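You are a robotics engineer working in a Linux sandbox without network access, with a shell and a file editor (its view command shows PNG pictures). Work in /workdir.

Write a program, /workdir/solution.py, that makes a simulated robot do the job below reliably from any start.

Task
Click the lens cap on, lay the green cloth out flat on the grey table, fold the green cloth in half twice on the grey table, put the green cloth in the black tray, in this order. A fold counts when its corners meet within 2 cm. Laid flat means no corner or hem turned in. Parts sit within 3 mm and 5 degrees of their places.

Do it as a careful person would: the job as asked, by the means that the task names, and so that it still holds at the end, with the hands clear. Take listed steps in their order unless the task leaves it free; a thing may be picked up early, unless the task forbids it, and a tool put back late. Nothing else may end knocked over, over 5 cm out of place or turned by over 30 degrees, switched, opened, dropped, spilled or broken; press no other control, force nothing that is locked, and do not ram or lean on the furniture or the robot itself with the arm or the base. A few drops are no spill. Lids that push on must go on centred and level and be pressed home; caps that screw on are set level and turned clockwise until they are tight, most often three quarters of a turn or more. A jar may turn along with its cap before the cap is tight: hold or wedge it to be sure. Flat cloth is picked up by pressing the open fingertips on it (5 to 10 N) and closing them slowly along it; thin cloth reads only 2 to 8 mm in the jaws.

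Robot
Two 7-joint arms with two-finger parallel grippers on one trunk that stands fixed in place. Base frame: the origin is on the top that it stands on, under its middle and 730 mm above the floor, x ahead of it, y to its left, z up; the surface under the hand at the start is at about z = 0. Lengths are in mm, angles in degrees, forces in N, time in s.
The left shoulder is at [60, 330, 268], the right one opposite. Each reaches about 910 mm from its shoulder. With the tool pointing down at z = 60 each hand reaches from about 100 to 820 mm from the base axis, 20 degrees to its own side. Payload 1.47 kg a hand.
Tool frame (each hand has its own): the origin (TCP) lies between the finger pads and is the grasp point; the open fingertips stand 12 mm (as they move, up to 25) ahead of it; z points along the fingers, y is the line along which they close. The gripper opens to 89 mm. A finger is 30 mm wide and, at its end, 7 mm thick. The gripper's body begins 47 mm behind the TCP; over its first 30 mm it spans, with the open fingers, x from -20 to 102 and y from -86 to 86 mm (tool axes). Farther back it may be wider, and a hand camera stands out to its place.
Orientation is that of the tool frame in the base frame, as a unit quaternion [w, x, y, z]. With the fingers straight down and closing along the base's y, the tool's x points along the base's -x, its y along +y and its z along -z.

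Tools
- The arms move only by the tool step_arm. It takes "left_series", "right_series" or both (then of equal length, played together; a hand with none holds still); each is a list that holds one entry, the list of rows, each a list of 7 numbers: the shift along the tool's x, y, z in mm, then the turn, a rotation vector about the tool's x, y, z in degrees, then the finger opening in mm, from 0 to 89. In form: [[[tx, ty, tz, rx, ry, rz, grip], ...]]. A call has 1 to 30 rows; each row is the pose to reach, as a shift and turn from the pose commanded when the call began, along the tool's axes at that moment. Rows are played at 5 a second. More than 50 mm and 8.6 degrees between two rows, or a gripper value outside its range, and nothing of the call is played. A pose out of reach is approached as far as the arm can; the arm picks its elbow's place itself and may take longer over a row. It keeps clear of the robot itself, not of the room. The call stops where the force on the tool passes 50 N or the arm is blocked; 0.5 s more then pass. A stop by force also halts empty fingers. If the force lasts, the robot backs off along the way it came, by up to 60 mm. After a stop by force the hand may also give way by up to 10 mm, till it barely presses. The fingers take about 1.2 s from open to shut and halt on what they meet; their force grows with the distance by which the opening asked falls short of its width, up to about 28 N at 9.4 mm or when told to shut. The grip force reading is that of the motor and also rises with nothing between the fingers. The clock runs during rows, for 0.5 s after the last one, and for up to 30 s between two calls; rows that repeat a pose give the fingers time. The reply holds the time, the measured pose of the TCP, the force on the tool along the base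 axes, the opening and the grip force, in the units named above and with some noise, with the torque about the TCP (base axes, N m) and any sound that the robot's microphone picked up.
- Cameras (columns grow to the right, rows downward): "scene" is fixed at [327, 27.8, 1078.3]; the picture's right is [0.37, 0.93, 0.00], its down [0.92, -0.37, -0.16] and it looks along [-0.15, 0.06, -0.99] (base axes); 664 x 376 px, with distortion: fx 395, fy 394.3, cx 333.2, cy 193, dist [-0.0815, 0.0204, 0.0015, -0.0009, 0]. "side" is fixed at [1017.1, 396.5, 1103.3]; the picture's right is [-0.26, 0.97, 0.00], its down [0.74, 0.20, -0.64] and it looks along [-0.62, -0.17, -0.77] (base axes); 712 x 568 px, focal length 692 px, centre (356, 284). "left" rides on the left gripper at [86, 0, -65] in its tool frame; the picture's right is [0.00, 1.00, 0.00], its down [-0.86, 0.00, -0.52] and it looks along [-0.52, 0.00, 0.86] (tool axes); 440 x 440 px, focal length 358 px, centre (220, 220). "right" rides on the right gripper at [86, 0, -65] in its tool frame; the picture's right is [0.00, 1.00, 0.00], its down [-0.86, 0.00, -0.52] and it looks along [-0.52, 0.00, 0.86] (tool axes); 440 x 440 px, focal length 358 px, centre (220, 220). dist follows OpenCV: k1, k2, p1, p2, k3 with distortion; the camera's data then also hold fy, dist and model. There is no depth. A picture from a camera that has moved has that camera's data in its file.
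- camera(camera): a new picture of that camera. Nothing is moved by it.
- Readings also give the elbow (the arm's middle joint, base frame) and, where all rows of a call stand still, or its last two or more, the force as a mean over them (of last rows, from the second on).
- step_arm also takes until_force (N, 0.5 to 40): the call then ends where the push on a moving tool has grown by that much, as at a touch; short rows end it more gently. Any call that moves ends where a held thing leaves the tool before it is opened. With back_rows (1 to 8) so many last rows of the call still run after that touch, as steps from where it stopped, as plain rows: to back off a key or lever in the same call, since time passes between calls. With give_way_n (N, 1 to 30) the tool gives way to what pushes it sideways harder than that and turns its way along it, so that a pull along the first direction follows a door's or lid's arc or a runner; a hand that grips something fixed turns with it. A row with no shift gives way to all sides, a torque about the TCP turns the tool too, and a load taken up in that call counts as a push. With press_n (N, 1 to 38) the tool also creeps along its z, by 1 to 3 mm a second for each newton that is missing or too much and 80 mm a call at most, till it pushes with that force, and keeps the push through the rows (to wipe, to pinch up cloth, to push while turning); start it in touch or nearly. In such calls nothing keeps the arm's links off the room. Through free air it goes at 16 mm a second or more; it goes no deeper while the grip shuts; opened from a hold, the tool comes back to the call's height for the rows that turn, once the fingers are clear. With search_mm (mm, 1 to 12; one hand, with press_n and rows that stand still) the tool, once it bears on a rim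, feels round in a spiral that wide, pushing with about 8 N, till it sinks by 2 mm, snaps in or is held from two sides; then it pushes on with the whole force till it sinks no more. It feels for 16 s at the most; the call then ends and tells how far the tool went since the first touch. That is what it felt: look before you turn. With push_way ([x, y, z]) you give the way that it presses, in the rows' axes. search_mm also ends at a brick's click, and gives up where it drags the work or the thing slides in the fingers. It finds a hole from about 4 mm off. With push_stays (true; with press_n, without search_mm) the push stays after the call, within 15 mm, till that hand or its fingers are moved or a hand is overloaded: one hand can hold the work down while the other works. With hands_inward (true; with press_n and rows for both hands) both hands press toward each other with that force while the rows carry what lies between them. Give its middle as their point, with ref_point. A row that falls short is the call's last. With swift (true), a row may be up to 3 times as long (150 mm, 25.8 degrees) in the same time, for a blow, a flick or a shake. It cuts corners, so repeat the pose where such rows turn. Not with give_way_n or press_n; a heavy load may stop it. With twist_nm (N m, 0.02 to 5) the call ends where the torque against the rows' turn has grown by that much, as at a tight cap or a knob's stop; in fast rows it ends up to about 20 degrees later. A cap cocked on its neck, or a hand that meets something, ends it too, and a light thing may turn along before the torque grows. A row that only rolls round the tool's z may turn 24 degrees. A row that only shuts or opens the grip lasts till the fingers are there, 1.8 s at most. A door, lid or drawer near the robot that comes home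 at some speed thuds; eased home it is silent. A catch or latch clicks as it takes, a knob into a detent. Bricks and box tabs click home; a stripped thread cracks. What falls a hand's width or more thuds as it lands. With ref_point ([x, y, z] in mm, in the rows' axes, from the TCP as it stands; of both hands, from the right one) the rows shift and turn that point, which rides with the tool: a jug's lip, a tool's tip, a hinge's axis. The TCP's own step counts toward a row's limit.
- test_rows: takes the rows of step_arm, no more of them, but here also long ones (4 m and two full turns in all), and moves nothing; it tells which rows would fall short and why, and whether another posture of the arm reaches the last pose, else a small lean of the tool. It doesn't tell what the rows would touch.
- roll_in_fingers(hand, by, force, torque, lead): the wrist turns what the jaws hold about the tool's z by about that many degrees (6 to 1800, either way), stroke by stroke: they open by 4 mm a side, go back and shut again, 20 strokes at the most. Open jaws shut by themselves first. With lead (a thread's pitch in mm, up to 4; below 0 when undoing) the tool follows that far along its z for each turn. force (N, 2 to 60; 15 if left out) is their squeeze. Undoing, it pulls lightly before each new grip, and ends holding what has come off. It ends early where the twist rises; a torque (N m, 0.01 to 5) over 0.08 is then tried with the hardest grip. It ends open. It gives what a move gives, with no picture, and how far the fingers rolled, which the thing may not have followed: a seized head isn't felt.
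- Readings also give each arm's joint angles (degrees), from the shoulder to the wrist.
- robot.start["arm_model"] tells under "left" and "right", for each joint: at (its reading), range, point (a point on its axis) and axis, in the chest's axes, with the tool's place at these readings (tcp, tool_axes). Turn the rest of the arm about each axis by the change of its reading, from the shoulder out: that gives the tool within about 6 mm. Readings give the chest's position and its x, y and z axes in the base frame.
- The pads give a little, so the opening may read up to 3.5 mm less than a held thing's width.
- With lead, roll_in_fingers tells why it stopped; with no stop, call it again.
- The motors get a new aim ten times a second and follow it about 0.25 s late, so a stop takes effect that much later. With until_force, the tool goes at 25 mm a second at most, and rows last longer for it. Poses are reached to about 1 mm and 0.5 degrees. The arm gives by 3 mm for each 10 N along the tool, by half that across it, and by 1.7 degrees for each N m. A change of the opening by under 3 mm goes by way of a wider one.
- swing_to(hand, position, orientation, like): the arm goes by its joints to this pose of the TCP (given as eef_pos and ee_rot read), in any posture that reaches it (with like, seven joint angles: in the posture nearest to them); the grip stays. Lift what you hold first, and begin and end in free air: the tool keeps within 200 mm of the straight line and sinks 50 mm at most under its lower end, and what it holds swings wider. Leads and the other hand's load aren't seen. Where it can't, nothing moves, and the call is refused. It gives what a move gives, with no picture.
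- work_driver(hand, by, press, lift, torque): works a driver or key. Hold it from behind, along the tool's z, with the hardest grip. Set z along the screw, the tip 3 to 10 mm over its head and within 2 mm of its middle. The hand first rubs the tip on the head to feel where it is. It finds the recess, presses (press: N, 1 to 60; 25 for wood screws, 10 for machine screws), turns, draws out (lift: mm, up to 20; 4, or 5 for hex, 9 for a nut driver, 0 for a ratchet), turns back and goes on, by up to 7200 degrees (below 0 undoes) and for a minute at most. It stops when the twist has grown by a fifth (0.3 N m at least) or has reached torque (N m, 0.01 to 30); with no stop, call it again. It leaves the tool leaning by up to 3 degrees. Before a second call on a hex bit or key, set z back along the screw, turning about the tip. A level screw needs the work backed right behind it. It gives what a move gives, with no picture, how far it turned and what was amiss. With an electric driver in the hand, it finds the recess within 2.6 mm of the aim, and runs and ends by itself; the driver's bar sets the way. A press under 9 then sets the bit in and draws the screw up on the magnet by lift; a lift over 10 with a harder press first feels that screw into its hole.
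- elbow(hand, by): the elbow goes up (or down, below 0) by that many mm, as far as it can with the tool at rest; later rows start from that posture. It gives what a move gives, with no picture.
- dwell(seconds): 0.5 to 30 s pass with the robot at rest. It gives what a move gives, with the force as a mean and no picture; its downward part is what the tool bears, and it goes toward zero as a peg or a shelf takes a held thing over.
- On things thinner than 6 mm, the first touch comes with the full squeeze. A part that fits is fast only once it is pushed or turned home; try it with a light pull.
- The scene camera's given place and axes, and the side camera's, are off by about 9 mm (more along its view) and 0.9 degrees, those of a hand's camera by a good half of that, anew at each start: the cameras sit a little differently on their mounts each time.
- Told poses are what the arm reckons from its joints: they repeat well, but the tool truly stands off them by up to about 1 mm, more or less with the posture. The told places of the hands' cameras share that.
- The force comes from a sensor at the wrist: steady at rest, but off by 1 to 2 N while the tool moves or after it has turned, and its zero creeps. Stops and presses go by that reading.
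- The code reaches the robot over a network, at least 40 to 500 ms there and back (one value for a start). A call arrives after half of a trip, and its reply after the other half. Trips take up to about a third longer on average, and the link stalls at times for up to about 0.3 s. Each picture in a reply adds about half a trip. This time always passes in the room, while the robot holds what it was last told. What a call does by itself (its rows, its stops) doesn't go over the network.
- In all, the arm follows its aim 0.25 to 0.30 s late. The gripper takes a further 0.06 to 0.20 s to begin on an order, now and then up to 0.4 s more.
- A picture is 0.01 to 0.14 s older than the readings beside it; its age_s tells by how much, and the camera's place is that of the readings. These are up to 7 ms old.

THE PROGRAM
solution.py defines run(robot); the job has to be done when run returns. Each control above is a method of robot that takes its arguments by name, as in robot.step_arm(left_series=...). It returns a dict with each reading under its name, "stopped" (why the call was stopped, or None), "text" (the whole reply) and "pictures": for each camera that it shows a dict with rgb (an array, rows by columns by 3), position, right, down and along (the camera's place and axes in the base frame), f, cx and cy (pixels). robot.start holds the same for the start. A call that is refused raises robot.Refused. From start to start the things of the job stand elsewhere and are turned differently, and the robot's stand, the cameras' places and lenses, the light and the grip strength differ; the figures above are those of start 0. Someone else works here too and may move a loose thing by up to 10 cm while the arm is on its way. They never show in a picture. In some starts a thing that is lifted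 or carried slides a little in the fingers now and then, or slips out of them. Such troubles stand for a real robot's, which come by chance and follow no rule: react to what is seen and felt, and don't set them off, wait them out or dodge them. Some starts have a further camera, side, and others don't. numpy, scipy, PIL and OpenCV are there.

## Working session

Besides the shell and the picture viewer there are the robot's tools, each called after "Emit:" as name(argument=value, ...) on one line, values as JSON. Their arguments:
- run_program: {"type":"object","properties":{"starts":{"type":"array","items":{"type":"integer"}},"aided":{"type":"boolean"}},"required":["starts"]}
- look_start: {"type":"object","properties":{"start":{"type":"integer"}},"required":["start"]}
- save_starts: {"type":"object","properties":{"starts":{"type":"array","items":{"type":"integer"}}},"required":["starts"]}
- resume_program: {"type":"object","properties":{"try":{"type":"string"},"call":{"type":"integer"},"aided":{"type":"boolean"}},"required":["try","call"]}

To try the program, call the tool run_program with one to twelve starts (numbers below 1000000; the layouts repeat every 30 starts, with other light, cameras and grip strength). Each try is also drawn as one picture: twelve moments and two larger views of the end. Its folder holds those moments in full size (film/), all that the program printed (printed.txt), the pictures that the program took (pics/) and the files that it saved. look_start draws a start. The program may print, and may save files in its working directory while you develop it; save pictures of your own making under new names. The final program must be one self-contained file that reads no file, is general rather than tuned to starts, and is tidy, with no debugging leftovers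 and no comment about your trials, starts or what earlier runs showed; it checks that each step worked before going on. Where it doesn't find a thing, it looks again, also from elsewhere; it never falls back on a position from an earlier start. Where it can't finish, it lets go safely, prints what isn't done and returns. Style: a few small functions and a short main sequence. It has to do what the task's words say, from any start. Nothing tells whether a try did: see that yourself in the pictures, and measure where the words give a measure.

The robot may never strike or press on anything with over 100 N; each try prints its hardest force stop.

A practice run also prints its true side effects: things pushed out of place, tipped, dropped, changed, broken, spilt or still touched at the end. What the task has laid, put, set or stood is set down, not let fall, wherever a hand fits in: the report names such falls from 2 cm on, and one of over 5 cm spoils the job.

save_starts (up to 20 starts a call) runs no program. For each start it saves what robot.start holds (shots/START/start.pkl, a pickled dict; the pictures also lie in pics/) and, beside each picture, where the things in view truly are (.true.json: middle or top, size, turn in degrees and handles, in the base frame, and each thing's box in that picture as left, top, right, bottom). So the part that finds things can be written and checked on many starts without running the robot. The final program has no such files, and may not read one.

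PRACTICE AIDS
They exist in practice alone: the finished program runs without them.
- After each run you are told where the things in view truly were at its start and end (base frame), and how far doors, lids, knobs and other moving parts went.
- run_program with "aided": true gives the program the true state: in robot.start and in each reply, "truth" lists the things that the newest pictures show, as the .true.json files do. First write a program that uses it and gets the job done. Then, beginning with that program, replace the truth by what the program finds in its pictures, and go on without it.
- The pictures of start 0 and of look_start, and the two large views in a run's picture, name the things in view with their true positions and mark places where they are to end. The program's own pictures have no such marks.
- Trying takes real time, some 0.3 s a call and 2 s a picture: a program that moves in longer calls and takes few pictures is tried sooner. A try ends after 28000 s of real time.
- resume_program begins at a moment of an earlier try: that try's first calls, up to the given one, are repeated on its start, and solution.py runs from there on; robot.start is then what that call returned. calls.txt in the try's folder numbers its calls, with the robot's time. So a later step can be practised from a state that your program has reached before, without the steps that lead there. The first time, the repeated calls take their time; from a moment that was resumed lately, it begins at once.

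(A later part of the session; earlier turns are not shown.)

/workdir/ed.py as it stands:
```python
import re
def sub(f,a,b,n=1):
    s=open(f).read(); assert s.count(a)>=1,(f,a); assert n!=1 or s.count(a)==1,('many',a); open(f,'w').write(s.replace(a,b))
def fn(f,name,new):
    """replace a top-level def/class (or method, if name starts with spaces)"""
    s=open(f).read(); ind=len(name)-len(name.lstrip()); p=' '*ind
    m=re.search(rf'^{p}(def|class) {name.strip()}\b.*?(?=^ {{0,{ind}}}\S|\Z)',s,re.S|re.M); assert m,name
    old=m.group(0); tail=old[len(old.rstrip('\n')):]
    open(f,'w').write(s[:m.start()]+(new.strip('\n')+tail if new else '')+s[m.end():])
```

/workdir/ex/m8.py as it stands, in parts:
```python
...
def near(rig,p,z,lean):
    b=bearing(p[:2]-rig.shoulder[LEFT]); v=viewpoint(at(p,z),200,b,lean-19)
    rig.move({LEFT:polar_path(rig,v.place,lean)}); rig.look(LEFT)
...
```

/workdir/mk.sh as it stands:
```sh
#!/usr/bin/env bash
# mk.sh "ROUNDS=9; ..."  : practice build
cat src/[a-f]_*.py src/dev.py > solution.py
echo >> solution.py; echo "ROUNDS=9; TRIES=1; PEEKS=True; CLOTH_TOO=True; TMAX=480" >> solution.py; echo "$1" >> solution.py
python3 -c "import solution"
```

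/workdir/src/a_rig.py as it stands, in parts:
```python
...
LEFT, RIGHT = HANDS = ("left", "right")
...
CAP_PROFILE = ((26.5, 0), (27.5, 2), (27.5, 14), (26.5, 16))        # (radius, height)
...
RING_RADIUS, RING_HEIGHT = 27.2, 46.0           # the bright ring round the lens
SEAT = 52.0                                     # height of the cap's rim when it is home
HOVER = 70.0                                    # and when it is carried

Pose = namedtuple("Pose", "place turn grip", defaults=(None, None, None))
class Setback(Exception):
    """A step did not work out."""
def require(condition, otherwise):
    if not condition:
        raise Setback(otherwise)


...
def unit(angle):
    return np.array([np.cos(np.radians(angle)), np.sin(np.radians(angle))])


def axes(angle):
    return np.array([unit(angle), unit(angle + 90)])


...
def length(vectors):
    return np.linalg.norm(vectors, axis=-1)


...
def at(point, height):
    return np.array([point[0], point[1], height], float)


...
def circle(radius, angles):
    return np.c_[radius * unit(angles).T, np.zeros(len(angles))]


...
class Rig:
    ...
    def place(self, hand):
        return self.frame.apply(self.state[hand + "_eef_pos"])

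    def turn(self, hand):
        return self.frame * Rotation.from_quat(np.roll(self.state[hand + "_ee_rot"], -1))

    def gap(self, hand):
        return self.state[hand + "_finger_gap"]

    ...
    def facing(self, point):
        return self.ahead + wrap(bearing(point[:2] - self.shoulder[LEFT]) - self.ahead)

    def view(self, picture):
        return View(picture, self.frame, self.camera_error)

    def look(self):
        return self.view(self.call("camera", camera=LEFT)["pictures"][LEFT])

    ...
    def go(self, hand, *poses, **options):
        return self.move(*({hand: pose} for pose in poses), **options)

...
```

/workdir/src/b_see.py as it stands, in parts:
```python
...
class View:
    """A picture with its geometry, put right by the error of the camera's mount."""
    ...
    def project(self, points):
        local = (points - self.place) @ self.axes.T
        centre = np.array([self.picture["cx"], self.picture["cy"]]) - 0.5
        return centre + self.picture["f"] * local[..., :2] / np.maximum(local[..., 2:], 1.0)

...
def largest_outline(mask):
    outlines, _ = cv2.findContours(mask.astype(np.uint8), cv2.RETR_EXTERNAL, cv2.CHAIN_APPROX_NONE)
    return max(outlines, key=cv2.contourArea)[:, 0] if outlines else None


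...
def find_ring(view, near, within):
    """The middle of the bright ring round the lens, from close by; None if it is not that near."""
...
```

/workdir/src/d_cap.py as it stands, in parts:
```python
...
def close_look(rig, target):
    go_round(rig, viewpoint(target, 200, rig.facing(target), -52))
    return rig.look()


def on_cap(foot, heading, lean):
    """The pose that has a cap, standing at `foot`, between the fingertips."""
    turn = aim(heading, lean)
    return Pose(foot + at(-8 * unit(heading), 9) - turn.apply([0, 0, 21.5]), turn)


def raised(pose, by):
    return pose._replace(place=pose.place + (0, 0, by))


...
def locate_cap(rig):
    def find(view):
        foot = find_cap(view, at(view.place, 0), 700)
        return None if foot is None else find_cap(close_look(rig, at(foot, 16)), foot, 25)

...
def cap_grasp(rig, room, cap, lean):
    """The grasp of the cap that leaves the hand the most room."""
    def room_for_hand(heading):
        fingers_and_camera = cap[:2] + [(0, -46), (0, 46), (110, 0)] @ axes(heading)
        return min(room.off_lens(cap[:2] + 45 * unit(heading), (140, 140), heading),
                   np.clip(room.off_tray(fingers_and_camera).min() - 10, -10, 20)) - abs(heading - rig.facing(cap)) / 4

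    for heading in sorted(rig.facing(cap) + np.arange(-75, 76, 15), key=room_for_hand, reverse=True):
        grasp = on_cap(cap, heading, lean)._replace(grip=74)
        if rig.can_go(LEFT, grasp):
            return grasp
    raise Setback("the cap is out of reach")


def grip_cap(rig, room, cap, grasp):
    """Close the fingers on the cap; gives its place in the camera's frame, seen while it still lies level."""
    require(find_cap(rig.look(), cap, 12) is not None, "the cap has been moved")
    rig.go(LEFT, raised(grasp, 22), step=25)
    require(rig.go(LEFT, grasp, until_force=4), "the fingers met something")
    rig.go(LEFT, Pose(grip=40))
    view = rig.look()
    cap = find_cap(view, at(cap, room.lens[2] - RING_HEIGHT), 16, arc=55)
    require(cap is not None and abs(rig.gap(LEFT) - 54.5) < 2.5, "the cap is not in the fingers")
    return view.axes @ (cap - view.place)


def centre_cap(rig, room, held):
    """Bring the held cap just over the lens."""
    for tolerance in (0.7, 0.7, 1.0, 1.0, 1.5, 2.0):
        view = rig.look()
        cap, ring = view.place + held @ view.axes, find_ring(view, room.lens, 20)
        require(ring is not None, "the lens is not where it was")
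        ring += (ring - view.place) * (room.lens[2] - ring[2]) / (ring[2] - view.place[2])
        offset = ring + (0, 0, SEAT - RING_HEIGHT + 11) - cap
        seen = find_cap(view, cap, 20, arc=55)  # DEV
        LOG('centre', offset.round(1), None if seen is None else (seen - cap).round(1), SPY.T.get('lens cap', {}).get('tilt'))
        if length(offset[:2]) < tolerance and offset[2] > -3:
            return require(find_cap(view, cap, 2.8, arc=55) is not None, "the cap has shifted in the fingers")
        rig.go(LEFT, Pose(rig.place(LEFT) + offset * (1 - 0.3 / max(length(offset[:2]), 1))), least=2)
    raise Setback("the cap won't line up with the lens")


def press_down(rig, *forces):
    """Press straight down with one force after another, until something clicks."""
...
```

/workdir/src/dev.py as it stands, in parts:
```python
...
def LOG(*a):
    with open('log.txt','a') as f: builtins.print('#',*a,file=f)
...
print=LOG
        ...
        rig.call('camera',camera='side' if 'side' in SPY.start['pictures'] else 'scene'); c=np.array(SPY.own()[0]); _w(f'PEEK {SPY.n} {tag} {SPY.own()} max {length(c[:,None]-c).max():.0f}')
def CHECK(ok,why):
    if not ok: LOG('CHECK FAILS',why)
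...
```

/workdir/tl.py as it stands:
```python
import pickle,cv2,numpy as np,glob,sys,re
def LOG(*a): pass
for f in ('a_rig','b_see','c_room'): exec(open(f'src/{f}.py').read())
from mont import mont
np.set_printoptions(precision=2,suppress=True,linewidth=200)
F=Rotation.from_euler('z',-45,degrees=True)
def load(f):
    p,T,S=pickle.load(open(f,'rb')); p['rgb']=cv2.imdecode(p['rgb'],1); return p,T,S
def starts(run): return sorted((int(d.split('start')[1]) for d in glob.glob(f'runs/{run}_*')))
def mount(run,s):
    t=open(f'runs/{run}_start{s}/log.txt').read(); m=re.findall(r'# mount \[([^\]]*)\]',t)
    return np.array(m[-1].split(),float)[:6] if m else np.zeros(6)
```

View /workdir/v/a.png

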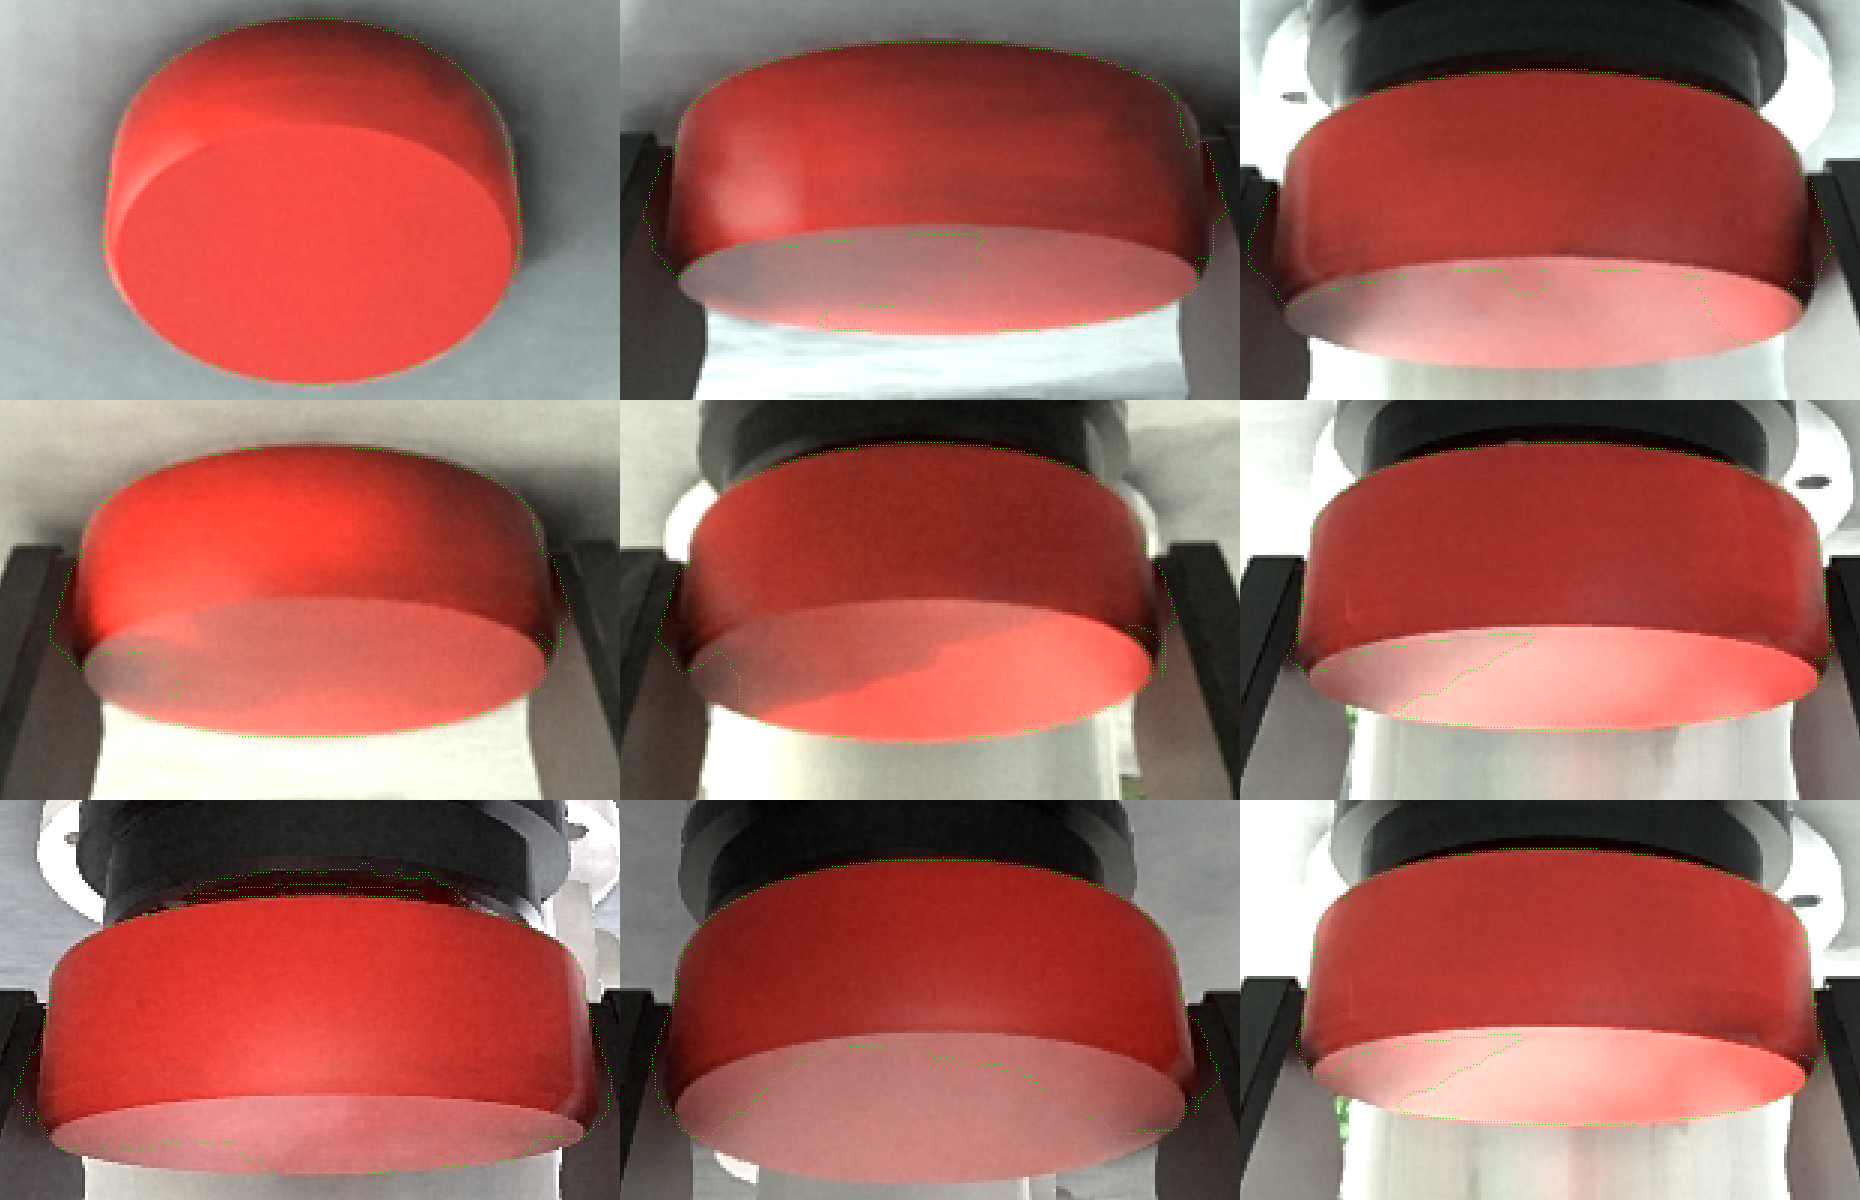

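```bash
cd /workdir && python3 - <<'E'
from ed import *
fn('src/b_see.py','find_cap','''
def find_cap(view, near, within, free=np.eye(3)[:2], arc=180):
    """The middle of the red cap's lower rim, sought along the ways `free`; None if it is not that near.

    The silhouette is used as far as `arc` to both sides of its top, which is the near side of the rim.
    """
    red, green, blue = np.moveaxis(cv2.GaussianBlur(view.rgb, (0, 0), 0.7), -1, 0)
    excess = red - np.maximum(green, blue)
    labels, _ = ndimage.label((excess > 0.36 * red + 4) & (green < 1.3 * blue + 12)
                              & (excess > 0.3 * ndimage.maximum_filter(excess, 31)))
    within_edge = excess > np.maximum(0.42 * ndimage.maximum_filter(excess, 7), 7)
    shell = np.concatenate([circle(radius, np.arange(0, 360, 4)) + (0, 0, z) for radius, z in CAP_PROFILE])
    ways = unit(np.linspace(-arc, arc, 25) - 90)
    area = cv2.contourArea(cv2.convexHull(view.project(near + shell).astype(np.float32)))
    for label in 1 + np.flatnonzero(np.bincount(labels.ravel())[1:] > 0.3 * area):
        mask = ndimage.binary_dilation(labels == label, iterations=3) & within_edge
        extent = (largest_outline(mask) @ ways).max(0) + 0.3
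        fit = optimize.least_squares(lambda shift: (view.project(near + shift @ free + shell) @ ways).max(0) - extent,
                                     np.zeros(len(free)), loss="soft_l1", f_scale=0.7)
        whole = mask[1:-1, 1:-1].sum() == mask.sum()
        find_cap.last = np.median(abs(fit.fun)).round(2), round(area ** 0.5)  # DEV
        if whole and np.median(abs(fit.fun)) < 0.6 + 0.02 * area ** 0.5 and length(fit.x) < within:
            return near + fit.x @ free
    return None
''')
E
cat > t9.py <<'E'
from tl import *
rows=[];res=[]
for d in sorted(glob.glob('runs/01[5-7]_*')+glob.glob('runs/024_*')):
    run,s=d[5:8],int(d.split('start')[1]); L=open(d+'/log.txt').read().split('\n')
    base=None; first=0; prev=None
    for i,l in enumerate(L):
        m=re.match(r'(\d+) cam left',l)
        if l.startswith('CLOTH'): break
        if not m: continue
        try: p,T,S=load(f'{d}/p{int(m[1]):03d}_left.pkl')
        except Exception as e: continue
        v=View(p,F,mount(run,s))
        if not 52<S['left_finger_gap']<57: prev=v; continue
        c=F.apply(T['lens cap']['centre'])-(0,0,8)
        rel=v.axes@(c-v.place)
        A=np.array([at(-v.axes[2,:2]/length(v.axes[2,:2]),0),v.axes[0],(0,0,1)])
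        if S['left_eef_pos'][2]<40:
            base=rel; first=2; h=find_cap(prev,c,30,np.eye(3)); r=find_cap.last; held=v.axes@(h-v.place)
            o=find_cap(v,h,30,arc=55)
            print('\n',run,s,m[1],'hover z',h[2].round(1),r[0],'level',(A@(o-h))[:2].round(1),end=' | '); continue
        if first and base is not None:
            first-=1; cap=v.place+held@v.axes
            f=find_cap(v,cap,30,A[1:],55)
            print(None if f is None else (A@(f-cap))[1:].round(1),find_cap.last[0],end=' ')
            if not first: print('true',(A@((rel-base)@v.axes)).round(),T['lens cap']['tilt'],end='')
E
python3 t9.py
```

```text
 015 1 26 hover z 0.6 0.23 level [-0.6 -2.9] | None 5.15 
 015 1 48 hover z 0.7 0.28 level [-0.4 -2.4] | None 4.69 [-2.3 -0.2] 0.92 true [ 0. -1.  0.] 0
 015 15 81 hover z -1.4 0.23 level [ 0.2 -1.6] | None 5.45 
 015 15 105 hover z -1.5 0.25 level [ 0.3 -0.6] | [-0.5  1.8] 2.09 [-0.5  0.4] 1.4 true [ 2. -1.  1.] 6
 015 19 26 hover z -4.2 0.21 level [ 0.2 -1.7] | [-0.9 -2.5] 2.75 [-1.8 -0.5] 0.29 true [-0.  1.  0.] 1
 015 20 43 hover z -3.0 0.24 level [ 0.7 -1.2] | [-1.  -1.1] 1.38 
 015 20 65 hover z -2.8 0.24 level [ 1.  -0.5] | [-0.5 -0.8] 0.39 
 015 20 87 hover z -2.8 0.26 level [ 1.2 -0.9] | [-0.8 -1. ] 0.3 
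 015 20 109 hover z -3.0 0.24 level [ 0.7 -1.6] | [-1.6 -0.9] 0.76 
 015 21 26 hover z -1.6 0.19 level [-0.7 -2.7] | [-2.2  0.3] 0.17 
 015 21 48 hover z -1.3 0.2 level [ 0.  -2.1] | [-1.6 -0.2] 0.18 
 015 21 70 hover z -1.7 0.26 level [-0.7 -2.5] | [-1.9 -0.1] 1.06 
 015 21 92 hover z -1.6 0.37 level [-1.  -2.3] | [-1.7  0.1] 0.96 
 015 21 114 hover z -1.4 0.21 level [-0.1 -2. ] | [-1.6 -0.5] 1.23 
 015 22 26 hover z -4.1 0.3 level [-0.7  0.1] | [0.3 0.4] 0.57 
 015 22 48 hover z -4.0 0.29 level [0.8 0.5] | [ 0.8 -0.8] 0.29 [ 0.9 -0.7] 0.17 true [-0. -1. -0.] 0
 015 23 26 hover z -0.6 0.24 level [ 0.6 -0.1] | None 6.42 
 015 23 48 hover z -0.7 0.2 level [0.9 0.6] | None 6.22 
 015 23 87 hover z -1.0 0.18 level [0.1 0.5] | [ 0.4 -0. ] 0.18 
 015 23 109 hover z -0.7 0.2 level [ 0.1 -0.1] | [-0.   0.1] 0.16 
 015 26 26 hover z -0.8 0.21 level [0.3 0.1] | [-0. -0.] 0.32 [ 0.1 -0.1] 0.5 true [-0.  0.  0.] 0
 015 26 55 hover z -0.8 0.13 level [ 0.6 -0.8] | [-0.8 -0.5] 0.33 [-0.8 -0.7] 0.9 true [-1. -0.  0.] 1
 015 26 79 hover z -0.6 0.13 level [ 0.8 -0.2] | [-0.2 -0.5] 0.43 [-0.1 -0.7] 0.93 true [-1.  0.  0.] 1
 015 26 104 hover z -0.8 0.13 level [ 0.6 -0.4] | [-0.4 -0.3] 0.35 [-0.4 -0.5] 0.74 true [-0. -0.  0.] 0
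 015 26 133 hover z -0.7 0.2 level [ 0.5 -0.9] | [-0.7 -0.1] 0.29 
 015 29 26 hover z 0.2 0.2 level [-0.1  1.2] | [1.1 0.1] 0.44 [1.1 0. ] 0.39 true [-0.  0. -0.] 0
 015 3 28 hover z -1.2 0.22 level [ 0.5 -0.3] | [-0.4 -0.5] 0.35 [-0.4 -0.5] 0.32 true [-1.  0. -0.] 0
 015 5 26 hover z -3.1 0.42 level [-0.2  0.5] | [ 2.  -4.7] 2.8 [ 0.7 -0. ] 0.35 true [1. 1. 0.] 0
 015 5 51 hover z -2.8 0.35 level [0.9 0.1] | None 4.47 [ 0.3 -0.7] 0.37 true [ 0.  1. -1.] 0
 015 7 26 hover z -5.0 0.27 level [ 1.5 -3.7] | [-3.7 -0.8] 0.35 [-3.7 -0.9] 0.67 true [-0.  0.  0.] 0
 016 10 26 hover z -2.4 0.15 level [1.  0.2] | [ 0.1 -0.9] 0.37 [ 0.2 -0.9] 0.27 true [-0.  0.  0.] 1
 016 12 26 hover z -2.0 0.22 level [0.  0.6] | [ 0.5 -0.2] 0.32 [ 0.5 -0.2] 0.22 true [-0. -0.  0.] 0
 016 15 47 hover z -1.3 0.13 level [-0.4 -1.5] | 
 016 15 67 hover z -1.8 0.4 level [-1.3 -2.3] | None 5.77 [-1.6  0.2] 0.23 true [ 1. -0.  0.] 0
 016 15 94 hover z -1.8 0.33 level [-0.5 -1.9] | None 6.14 [-1.4  0. ] 0.28 true [-0. -1.  0.] 0
 016 15 123 hover z -1.7 0.34 level [-0.6 -1.2] | None 3.7 [-0.9  0.1] 0.32 true [ 0. -1.  0.] 0
 016 19 26 hover z -3.8 0.25 level [ 0.1 -0. ] | None 2.96 [-0.3 -3.7] 0.65 true [ 0.  0. -3.] 3
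 016 19 51 hover z -4.0 0.23 level [ 0.1 -0. ] | [ 1.7 -7.4] 2.86 [-0.1 -0.4] 0.19 true [ 0. -0.  0.] 0
 016 20 26 hover z -3.5 0.26 level [ 0.8 -1.6] | [-1.1 -1. ] 1.21 [-1.4 -0.7] 0.5 true [ 0. -1.  0.] 1
 016 21 26 hover z -1.6 0.2 level [-0.6 -2.5] | [-2.   0.1] 0.13 [-2.5 -1.1] 1.55 true [ 2. -0. -0.] 0
 016 23 26 hover z -2.1 0.21 level [-0.2  0.3] | [0.3 0.3] 0.11 [ 0.5 -0.5] 1.94 true [-0.  1.  0.] 0
 016 26 26 hover z -0.3 0.16 level [-0.3  0.3] | [0.4 0.3] 0.25 [ 0.1 -0.5] 2.29 true [-1.  1. -0.] 0
 016 29 26 hover z -0.1 0.19 level [-0.2  1.2] | [ 1.3 -0. ] 0.48 [ 1.2 -0.1] 0.42 true [-0.  0.  0.] 1
 016 7 26 hover z -5.0 0.18 level [ 0.7 -2.6] | None 3.52 [-2.3 -0.3] 0.65 true [ 0. -0.  1.] 0
 016 8 26 hover z -0.3 0.16 level [ 0.8 -2.1] | [-2.3 -0.8] 0.23 [-2.3 -0.8] 0.14 true [-0. -1.  0.] 1
 016 9 26 hover z -1.6 0.26 level [-0.2 -1.5] | 
 016 9 44 hover z -1.3 0.28 level [ 0.5 -1.9] | None 7.06 [-1.8 -0.6] 1.18 true [ 0. -1. -0.] 1
 017 1 26 hover z 1.6 0.34 level [-0.4 -2.3] | None 4.92 [-2.  -0.1] 0.62 true [ 0. -1.  0.] 1
 017 15 47 hover z -0.5 0.2 level [-0.2 -0.1] | None 3.41 [0.2 0. ] 0.29 true [ 1. -1.  1.] 0
 017 16 26 hover z -2.0 0.19 level [1.4 1.5] | None 5.47 [ 1.6 -0.7] 0.58 true [ 1.  0. -0.] 0
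 017 19 26 hover z -4.1 0.28 level [0.4 0.2] | None 4.66 [ 0.5 -0.5] 0.26 true [-0.  1. -0.] 1
 017 2 26 hover z -1.3 0.25 level [ 0.7 -0.6] | None 3.71 [-0.4 -0.4] 0.39 true [-1. -0.  1.] 0
 017 24 26 hover z -1.6 0.3 level [-0.1 -0.8] | None 4.85 [-0.9 -0.1] 0.42 true [0. 0. 0.] 0
 017 25 43 hover z 2.2 0.12 level [-0.   1.3] | [ 1.1 -0.1] 0.13 [ 1.1 -0. ] 0.1 true [-1.  0.  0.] 0
 017 3 28 hover z -0.5 0.16 level [0.9 0.4] | [0.5 3.2] 3.16 [0.5 3.2] 2.79 true [ 2. -1.  2.] 10
 017 3 55 hover z -0.6 0.18 level [1.2 1.1] | [ 1.1 -0.7] 0.18 [ 1.2 -0.7] 0.12 true [-1.  1.  0.] 0
 017 4 26 hover z 0.8 0.32 level [-0.1 -0.4] | [-0.6  0.1] 0.21 [-0.5 -0.1] 0.47 true [ 0. -1.  0.] 0
 017 5 26 hover z -2.2 0.33 level [0.1 0.4] | None 3.44 [ 0.6 -0.1] 0.29 true [1. 1. 0.] 0
 017 6 26 hover z 0.9 0.16 level [ 0.2 -0.6] | [-0.7  0.3] 0.16 [-0.3 -0.6] 2.44 true [-1.  2.  0.] 0
 017 7 26 hover z -3.1 0.27 level [ 0.5 -2.3] | None 3.65 [-2.  -0.2] 0.53 true [ 1. -0.  0.] 0
 024 1 26 hover z 0.2 0.27 level [-0.3 -1.1] | None 3.85 [-0.9 -0.2] 0.45 true [ 1. -1.  1.] 1
 024 15 28 hover z -1.3 0.28 level [-0.1 -1. ] | None 3.29 [-0.8 -0.1] 0.35 true [ 1. -0.  0.] 0
 024 16 26 hover z -1.0 0.13 level [1.5 1.3] | [ 1.3 -0.7] 0.34 [ 1.1 -1.3] 1.88 true [ 1. -0. -0.] 0
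 024 19 26 hover z -3.0 0.39 level [0.2 0.4] | None 2.96 [ 0.4 -0.4] 0.23 true [0. 1. 1.] 0
 024 2 26 hover z -1.5 0.33 level [-0.2 -0.9] | None 4.05 [-0.9 -1.5] 0.43 true [ 3. -0.  0.] 1
 024 2 51 hover z -1.5 0.19 level [ 0.  -1.1] | [-1.2 -3.5] 1.29 [-1.1 -2.9] 0.35 true [-0. -1. -4.] 3
 024 2 75 hover z -1.3 0.3 level [ 0.1 -0.8] | [-0.8 -7.5] 0.17 [-0.8 -7.6] 0.59 true [ 2. -0. -6.] 1
 024 2 106 hover z -1.4 0.32 level [-0.2 -1.2] | 
 024 2 124 hover z -1.7 0.5 level [ 0.1 -0.7] | None 5.64 [-0.6 -0.1] 0.34 true [-1. -0. -0.] 0
 024 24 26 hover z -1.4 0.13 level [-0. -1.] | [ 0.6 -4. ] 2.58 [-0.9 -0.2] 0.43 true [0. 0. 0.] 0
 024 25 26 hover z 1.9 0.16 level [-0.2  1.3] | [ 1.2 -0.1] 0.23 [ 1.2 -0. ] 0.09 true [-1. -1. -0.] 0
 024 3 28 hover z -0.7 0.21 level [0.6 0.8] | 
 024 3 48 hover z -0.9 0.41 level [-2.3 -1.6] | [ 0.9 -0.3] 0.34 [ 1.  -0.2] 0.19 true [-2.  0. -1.] 0
 024 3 75 hover z -0.9 0.23 level [-2.5 -1.5] | [ 1.  -0.2] 0.25 [ 0.9 -0.3] 0.22 true [-0.  1. -0.] 0
 024 3 104 hover z -1.0 0.3 level [-2.5 -2.5] | [ 0.6 -0.4] 0.22 [ 0.5 -0.4] 0.12 true [-0.  1.  1.] 0
 024 3 133 hover z -0.8 0.31 level [-2.2 -2. ] | [ 0.8 -0.6] 0.23 [ 0.8 -0.6] 0.09 true [-1.  1.  0.] 0
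 024 3 162 hover z -1.0 0.27 level [-2.5 -2.3] | [ 0.5 -6. ] 0.45 [ 0.6 -6. ] 0.47 true [-1.  1. -5.] 3
 024 3 198 hover z -0.9 0.31 level [-2.1 -1.5] | [ 0.3 -6.4] 0.94 [ 0.4 -6.3] 0.88 true [-1. -0. -6.] 4
 024 3 231 hover z -0.7 0.33 level [-2.1 -2. ] | [ 0.9 -0.7] 0.29 [ 0.9 -0.7] 0.19 true [-0.  0. -0.] 1
 024 4 26 hover z 2.1 0.25 level [-0.9  0.2] | [0.  0.4] 0.2 [0.1 0.1] 0.44 true [ 1. -1.  0.] 0
 024 5 26 hover z -2.5 0.25 level [0.3 0.1] | None 3.7 [ 0.1 -0.2] 0.23 true [1. 2. 0.] 0
 024 6 43 hover z 0.9 0.17 level [0.4 0.3] | [ 0.4 -0.9] 0.24 [ 0.3 -1.5] 1.77 true [1. 1. 0.] 1
```

```bash
cd /workdir && python3 - <<'E'
from ed import *
sub('src/b_see.py','0.42 * ndimage.maximum_filter(excess, 7), 7)','0.42 * ndimage.maximum_filter(excess, 11), 7)')
sub('src/b_see.py','0.6 + 0.02 * area ** 0.5','0.9 + 0.006 * area ** 0.5')
sub('src/d_cap.py','find_cap(close_look(rig, at(foot, 16)), foot, 25)','find_cap(close_look(rig, at(foot, 16)), foot, 30, np.eye(3))')
fn('src/d_cap.py','grip_cap','''
def grip_cap(rig, cap, grasp):
    """Close the fingers on the cap; gives its place in the tool's frame."""
    cap = find_cap(rig.look(), cap, 12, np.eye(3))
    require(cap is not None, "the cap has been moved")
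    rig.go(LEFT, raised(grasp, 22), step=25)
    require(rig.go(LEFT, grasp, until_force=4), "the fingers met something")
    rig.go(LEFT, Pose(grip=40))
    require(abs(rig.gap(LEFT) - 54.5) < 2.5, "the cap is not in the fingers")
    return rig.turn(LEFT).inv().apply(cap - rig.place(LEFT))
''')
fn('src/d_cap.py','centre_cap','''
def centre_cap(rig, room, held):
    """Bring the held cap just over the lens, also if it has sunk in the fingers."""
    for tolerance in (0.7, 0.7, 1.0, 1.0, 1.5, 2.0):
        view, cap = rig.look(), rig.place(LEFT) + rig.turn(LEFT).apply(held)
        seen = find_cap(view, cap - (0, 0, 4), 7, np.array([view.axes[0], (0, 0, 1)]), arc=55)
        ring = find_ring(view, room.lens, 20)
        require(ring is not None, "the lens is not where it was")
        ring += (ring - view.place) * (room.lens[2] - ring[2]) / (ring[2] - view.place[2])
        offset = ring + (0, 0, SEAT - RING_HEIGHT + 11) - (cap if seen is None else seen)
        offset += at(BIAS() * unit(rig.facing(room.lens)), 0)  # DEV
        LOG('centre', offset.round(1), None if seen is None else (seen - cap).round(1), SPY.T.get('lens cap', {}).get('tilt'), BIAS())
        if length(offset[:2]) < tolerance and abs(offset[2]) < 2.5:
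            return require(seen is not None, "the cap has tilted in the fingers")
        rig.go(LEFT, Pose(rig.place(LEFT) + offset * (1 - 0.3 / max(length(offset[:2]), 1))), least=2)
    raise Setback("the cap won't line up with the lens")
''')
sub('src/d_cap.py','grip_cap(rig, room, cap, grasp)','grip_cap(rig, cap, grasp)')
sub('src/d_cap.py','grasp = on_cap(cap, heading, lean)','grasp = on_cap(at(cap, 0), heading, lean)')
sub('src/dev.py','def CHECK(','BIAS=lambda:0\ndef CHECK(')
E
cat > t11.py <<'E'
from tl import *
# all pictures of the cap stage: is the cap found where it truly is
n=bad=0;R=[]
for d in sorted(glob.glob('runs/01[67]_*')+glob.glob('runs/024_*')):
    run,s=d[5:8],int(d.split('start')[1])
    for f in sorted(glob.glob(d+'/p*_left.pkl'))[:22]:
        p,T,S=load(f); v=View(p,F,mount(run,s))
        if 52<S['left_finger_gap']<57 or 'lens cap' not in T: continue
        c=F.apply(T['lens cap']['centre'])-(0,0,8); px=v.project(c); dist=length(c-v.place)
        if px.min()<60 or px.max()>380 or px[1]>250: continue
        r=find_cap(v,c,30,np.eye(3) if dist<260 and c[2]<5 else np.eye(3)[:2],55 if dist<260 and c[2]>5 else 180); n+=1
        R.append(find_cap.last+(c[2],))
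        if r is None: print(f,c,px,dist,find_cap.last); bad+=1
R=np.array(R); print(n,bad)
for m in (R[:,1]<60,(R[:,1]>60)&(R[:,2]<5),(R[:,1]>60)&(R[:,2]>5)): print(m.sum(),np.percentile(R[m,0],[50,90,99,100]))
E
python3 t11.py; grep -o "'camera lens'[^}]*}" runs/024_start2/log.txt | head -1
```

```text
330 0
203 [0.26 0.41 0.6  0.69]
96 [0.27 0.43 0.54 0.57]
31 [0.13 0.28 0.48 0.52]
'camera lens', 'centre': [140.0, 229.0, 30.0], 'size': [56.0, 56.0, 60.0], 'yaw': 94.0, 'tilt': 0, 'foot_top_z': [0.0, 60.0]}
```

```bash
cd /workdir && python3 t9.py | cut -d'|' -f2 | paste - - | cut -c1-200
```

```text
	 None 5.19 
 None 4.36 [-2.3 -0. ] 0.46 true [ 0. -1.  0.] 0	 None 5.5 
 None 2.17 [-0.5  0.4] 1.18 true [ 2. -1.  1.] 6	 [-1.8 -0.5] 0.54 [-1.8 -0.4] 0.21 true [-0.  1.  0.] 1
 [-1.1 -0.7] 0.33 	 [-0.5 -0.7] 0.32 
 [-0.8 -1. ] 0.25 	 [-1.6 -0.8] 0.5 
 [-2.1  0.4] 0.21 	 [-1.6 -0.1] 0.14 
 [-1.9  0.3] 0.15 	 [-1.6  0.6] 0.18 
 [-1.5 -0. ] 0.32 	 [0.3 0.4] 0.4 
 [ 0.9 -0.7] 0.39 [ 0.9 -0.7] 0.14 true [-0. -1. -0.] 0	 None 6.53 
 None 5.68 	 [0.5 0. ] 0.13 
 [0.  0.2] 0.2 	 [ 0. -0.] 0.34 [ 0.1 -0.1] 0.42 true [-0.  0.  0.] 0
 [-0.8 -0.4] 0.36 [-0.7 -0.5] 0.61 true [-1. -0.  0.] 1	 [-0.1 -0.5] 0.39 [-0.1 -0.6] 0.68 true [-1.  0.  0.] 1
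 [-0.4 -0.3] 0.33 [-0.3 -0.4] 0.67 true [-0. -0.  0.] 0	 [-0.7 -0. ] 0.22 
 [1.1 0.1] 0.35 [1.1 0. ] 0.32 true [-0.  0. -0.] 0	 [-0.3 -0.5] 0.33 [-0.3 -0.4] 0.25 true [-1.  0. -0.] 0
 [0.7 0.1] 0.33 [0.7 0. ] 0.33 true [1. 1. 0.] 0	 [ 0.3 -0.6] 0.31 [ 0.4 -0.6] 0.32 true [ 0.  1. -1.] 0
 [-3.7 -0.7] 0.38 [-3.7 -0.8] 0.68 true [-0.  0.  0.] 0	 [ 0.1 -0.8] 0.3 [ 0.2 -0.8] 0.22 true [-0.  0.  0.] 1
 [ 0.5 -0.1] 0.3 [ 0.5 -0.2] 0.2 true [-0. -0.  0.] 0	 
 None 5.89 [-1.6  0.2] 0.35 true [ 1. -0.  0.] 0	 None 6.15 [-1.4  0.1] 0.32 true [-0. -1.  0.] 0
 None 3.44 [-0.9  0.1] 0.27 true [ 0. -1.  0.] 0	 [-0.2 -2. ] 0.4 [-0.1 -3.7] 0.69 true [ 0.  0. -3.] 3
 [ 0.  -0.4] 0.42 [-0.  -0.3] 0.13 true [ 0. -0.  0.] 0	 [-1.3 -0.7] 0.72 [-1.4 -0.7] 0.47 true [ 0. -1.  0.] 1
 [-2.   0.2] 0.2 [-2.3 -0.4] 1.1 true [ 2. -0. -0.] 0	 [0.3 0.4] 0.23 [0.4 0. ] 1.06 true [-0.  1.  0.] 0
 [0.4 0.4] 0.19 [ 0.4 -0. ] 1.26 true [-1.  1. -0.] 0	 [1.2 0. ] 0.37 [1.2 0. ] 0.32 true [-0.  0.  0.] 1
 None 3.46 [-2.2 -0.2] 0.59 true [ 0. -0.  1.] 0	 [-2.3 -0.7] 0.22 [-2.3 -0.7] 0.13 true [-0. -1.  0.] 1
 	 None 7.14 [-1.8 -0.4] 0.89 true [ 0. -1. -0.] 1
 None 4.86 [-2. -0.] 0.43 true [ 0. -1.  0.] 1	 None 3.77 [0.3 0.2] 0.17 true [ 1. -1.  1.] 0
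 None 5.47 [ 1.7 -0.6] 0.46 true [ 1.  0. -0.] 0	 [ 0.5 -0.4] 0.59 [ 0.7 -0.2] 0.24 true [-0.  1. -0.] 1
 None 3.68 [-0.4 -0.3] 0.32 true [-1. -0.  1.] 0	 [-0.9 -0.1] 0.59 [-0.9 -0.1] 0.26 true [0. 0. 0.] 0
 [ 1.1 -0. ] 0.11 [ 1.1 -0. ] 0.09 true [-1.  0.  0.] 0	 None 3.22 None 2.96 true [ 2. -1.  2.] 10
 [ 1.2 -0.7] 0.21 [ 1.2 -0.7] 0.1 true [-1.  1.  0.] 0	 [-0.6  0.1] 0.21 [-0.5 -0. ] 0.3 true [ 0. -1.  0.] 0
 [ 0.6 -0. ] 0.34 [ 0.7 -0. ] 0.27 true [1. 1. 0.] 0	 [-0.6  0.4] 0.18 [-0.4  0.1] 1.15 true [-1.  2.  0.] 0
 None 4.01 [-2. -0.] 0.49 true [ 1. -0.  0.] 0	 None 3.85 [-0.9 -0.1] 0.27 true [ 1. -1.  1.] 1
 None 3.78 [-0.7 -0. ] 0.26 true [ 1. -0.  0.] 0	 [ 1.3 -0.6] 0.32 [ 1.3 -0.8] 0.71 true [ 1. -0. -0.] 0
 [ 0.5 -0.4] 0.47 [ 0.5 -0.3] 0.16 true [0. 1. 1.] 0	 [-0.8 -1.5] 0.58 [-0.9 -1.4] 0.43 true [ 3. -0.  0.] 1
 [-1. -3.] 0.32 [-1.  -2.9] 0.36 true [-0. -1. -4.] 3	 [-0.7 -7.5] 0.19 [-0.7 -7.5] 0.56 true [ 2. -0. -6.] 1
 	 None 5.52 [-0.5  0.1] 0.29 true [-1. -0. -0.] 0
 [-0.8 -0.2] 0.68 [-0.9 -0.1] 0.38 true [0. 0. 0.] 0	 [ 1.3 -0. ] 0.25 [ 1.3 -0. ] 0.11 true [-1. -1. -0.] 0
 	Traceback (most recent call last):
  File "/workdir/t9.py", line 20, in <module>
    print('\n',run,s,m[1],'hover z',h[2].round(1),r[0],'level',(A@(o-h))[:2].round(1),end=' | '); continue
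                                                                   ~^~
TypeError: unsupported operand type(s) for -: 'NoneType' and 'float'
```

```bash
cd /workdir && python3 - <<'E'
from ed import *
sub('src/a_rig.py','HOVER = 70.0 ','HOVER = 74.0 ')
sub('src/d_cap.py','''        rig.go(LEFT, Pose(rig.place(LEFT) + offset * (1''','''        offset[2] = max(offset[2], -6)
        rig.go(LEFT, Pose(rig.place(LEFT) + offset * (1''')
E
bash mk.sh "
_b=[0]
_cl=cap_lens
def cap_lens(rig,room):
    _b[0]+=1; _cl(rig,room)
BIAS=lambda: (2.5,-2.5,3.5,-3.5,5)[VARIANT%5] if _b[0]==1 else 0
def fold_and_put_away(rig,room): pass
def return_tray(rig,room): pass
"
```

```text
(no output)
```

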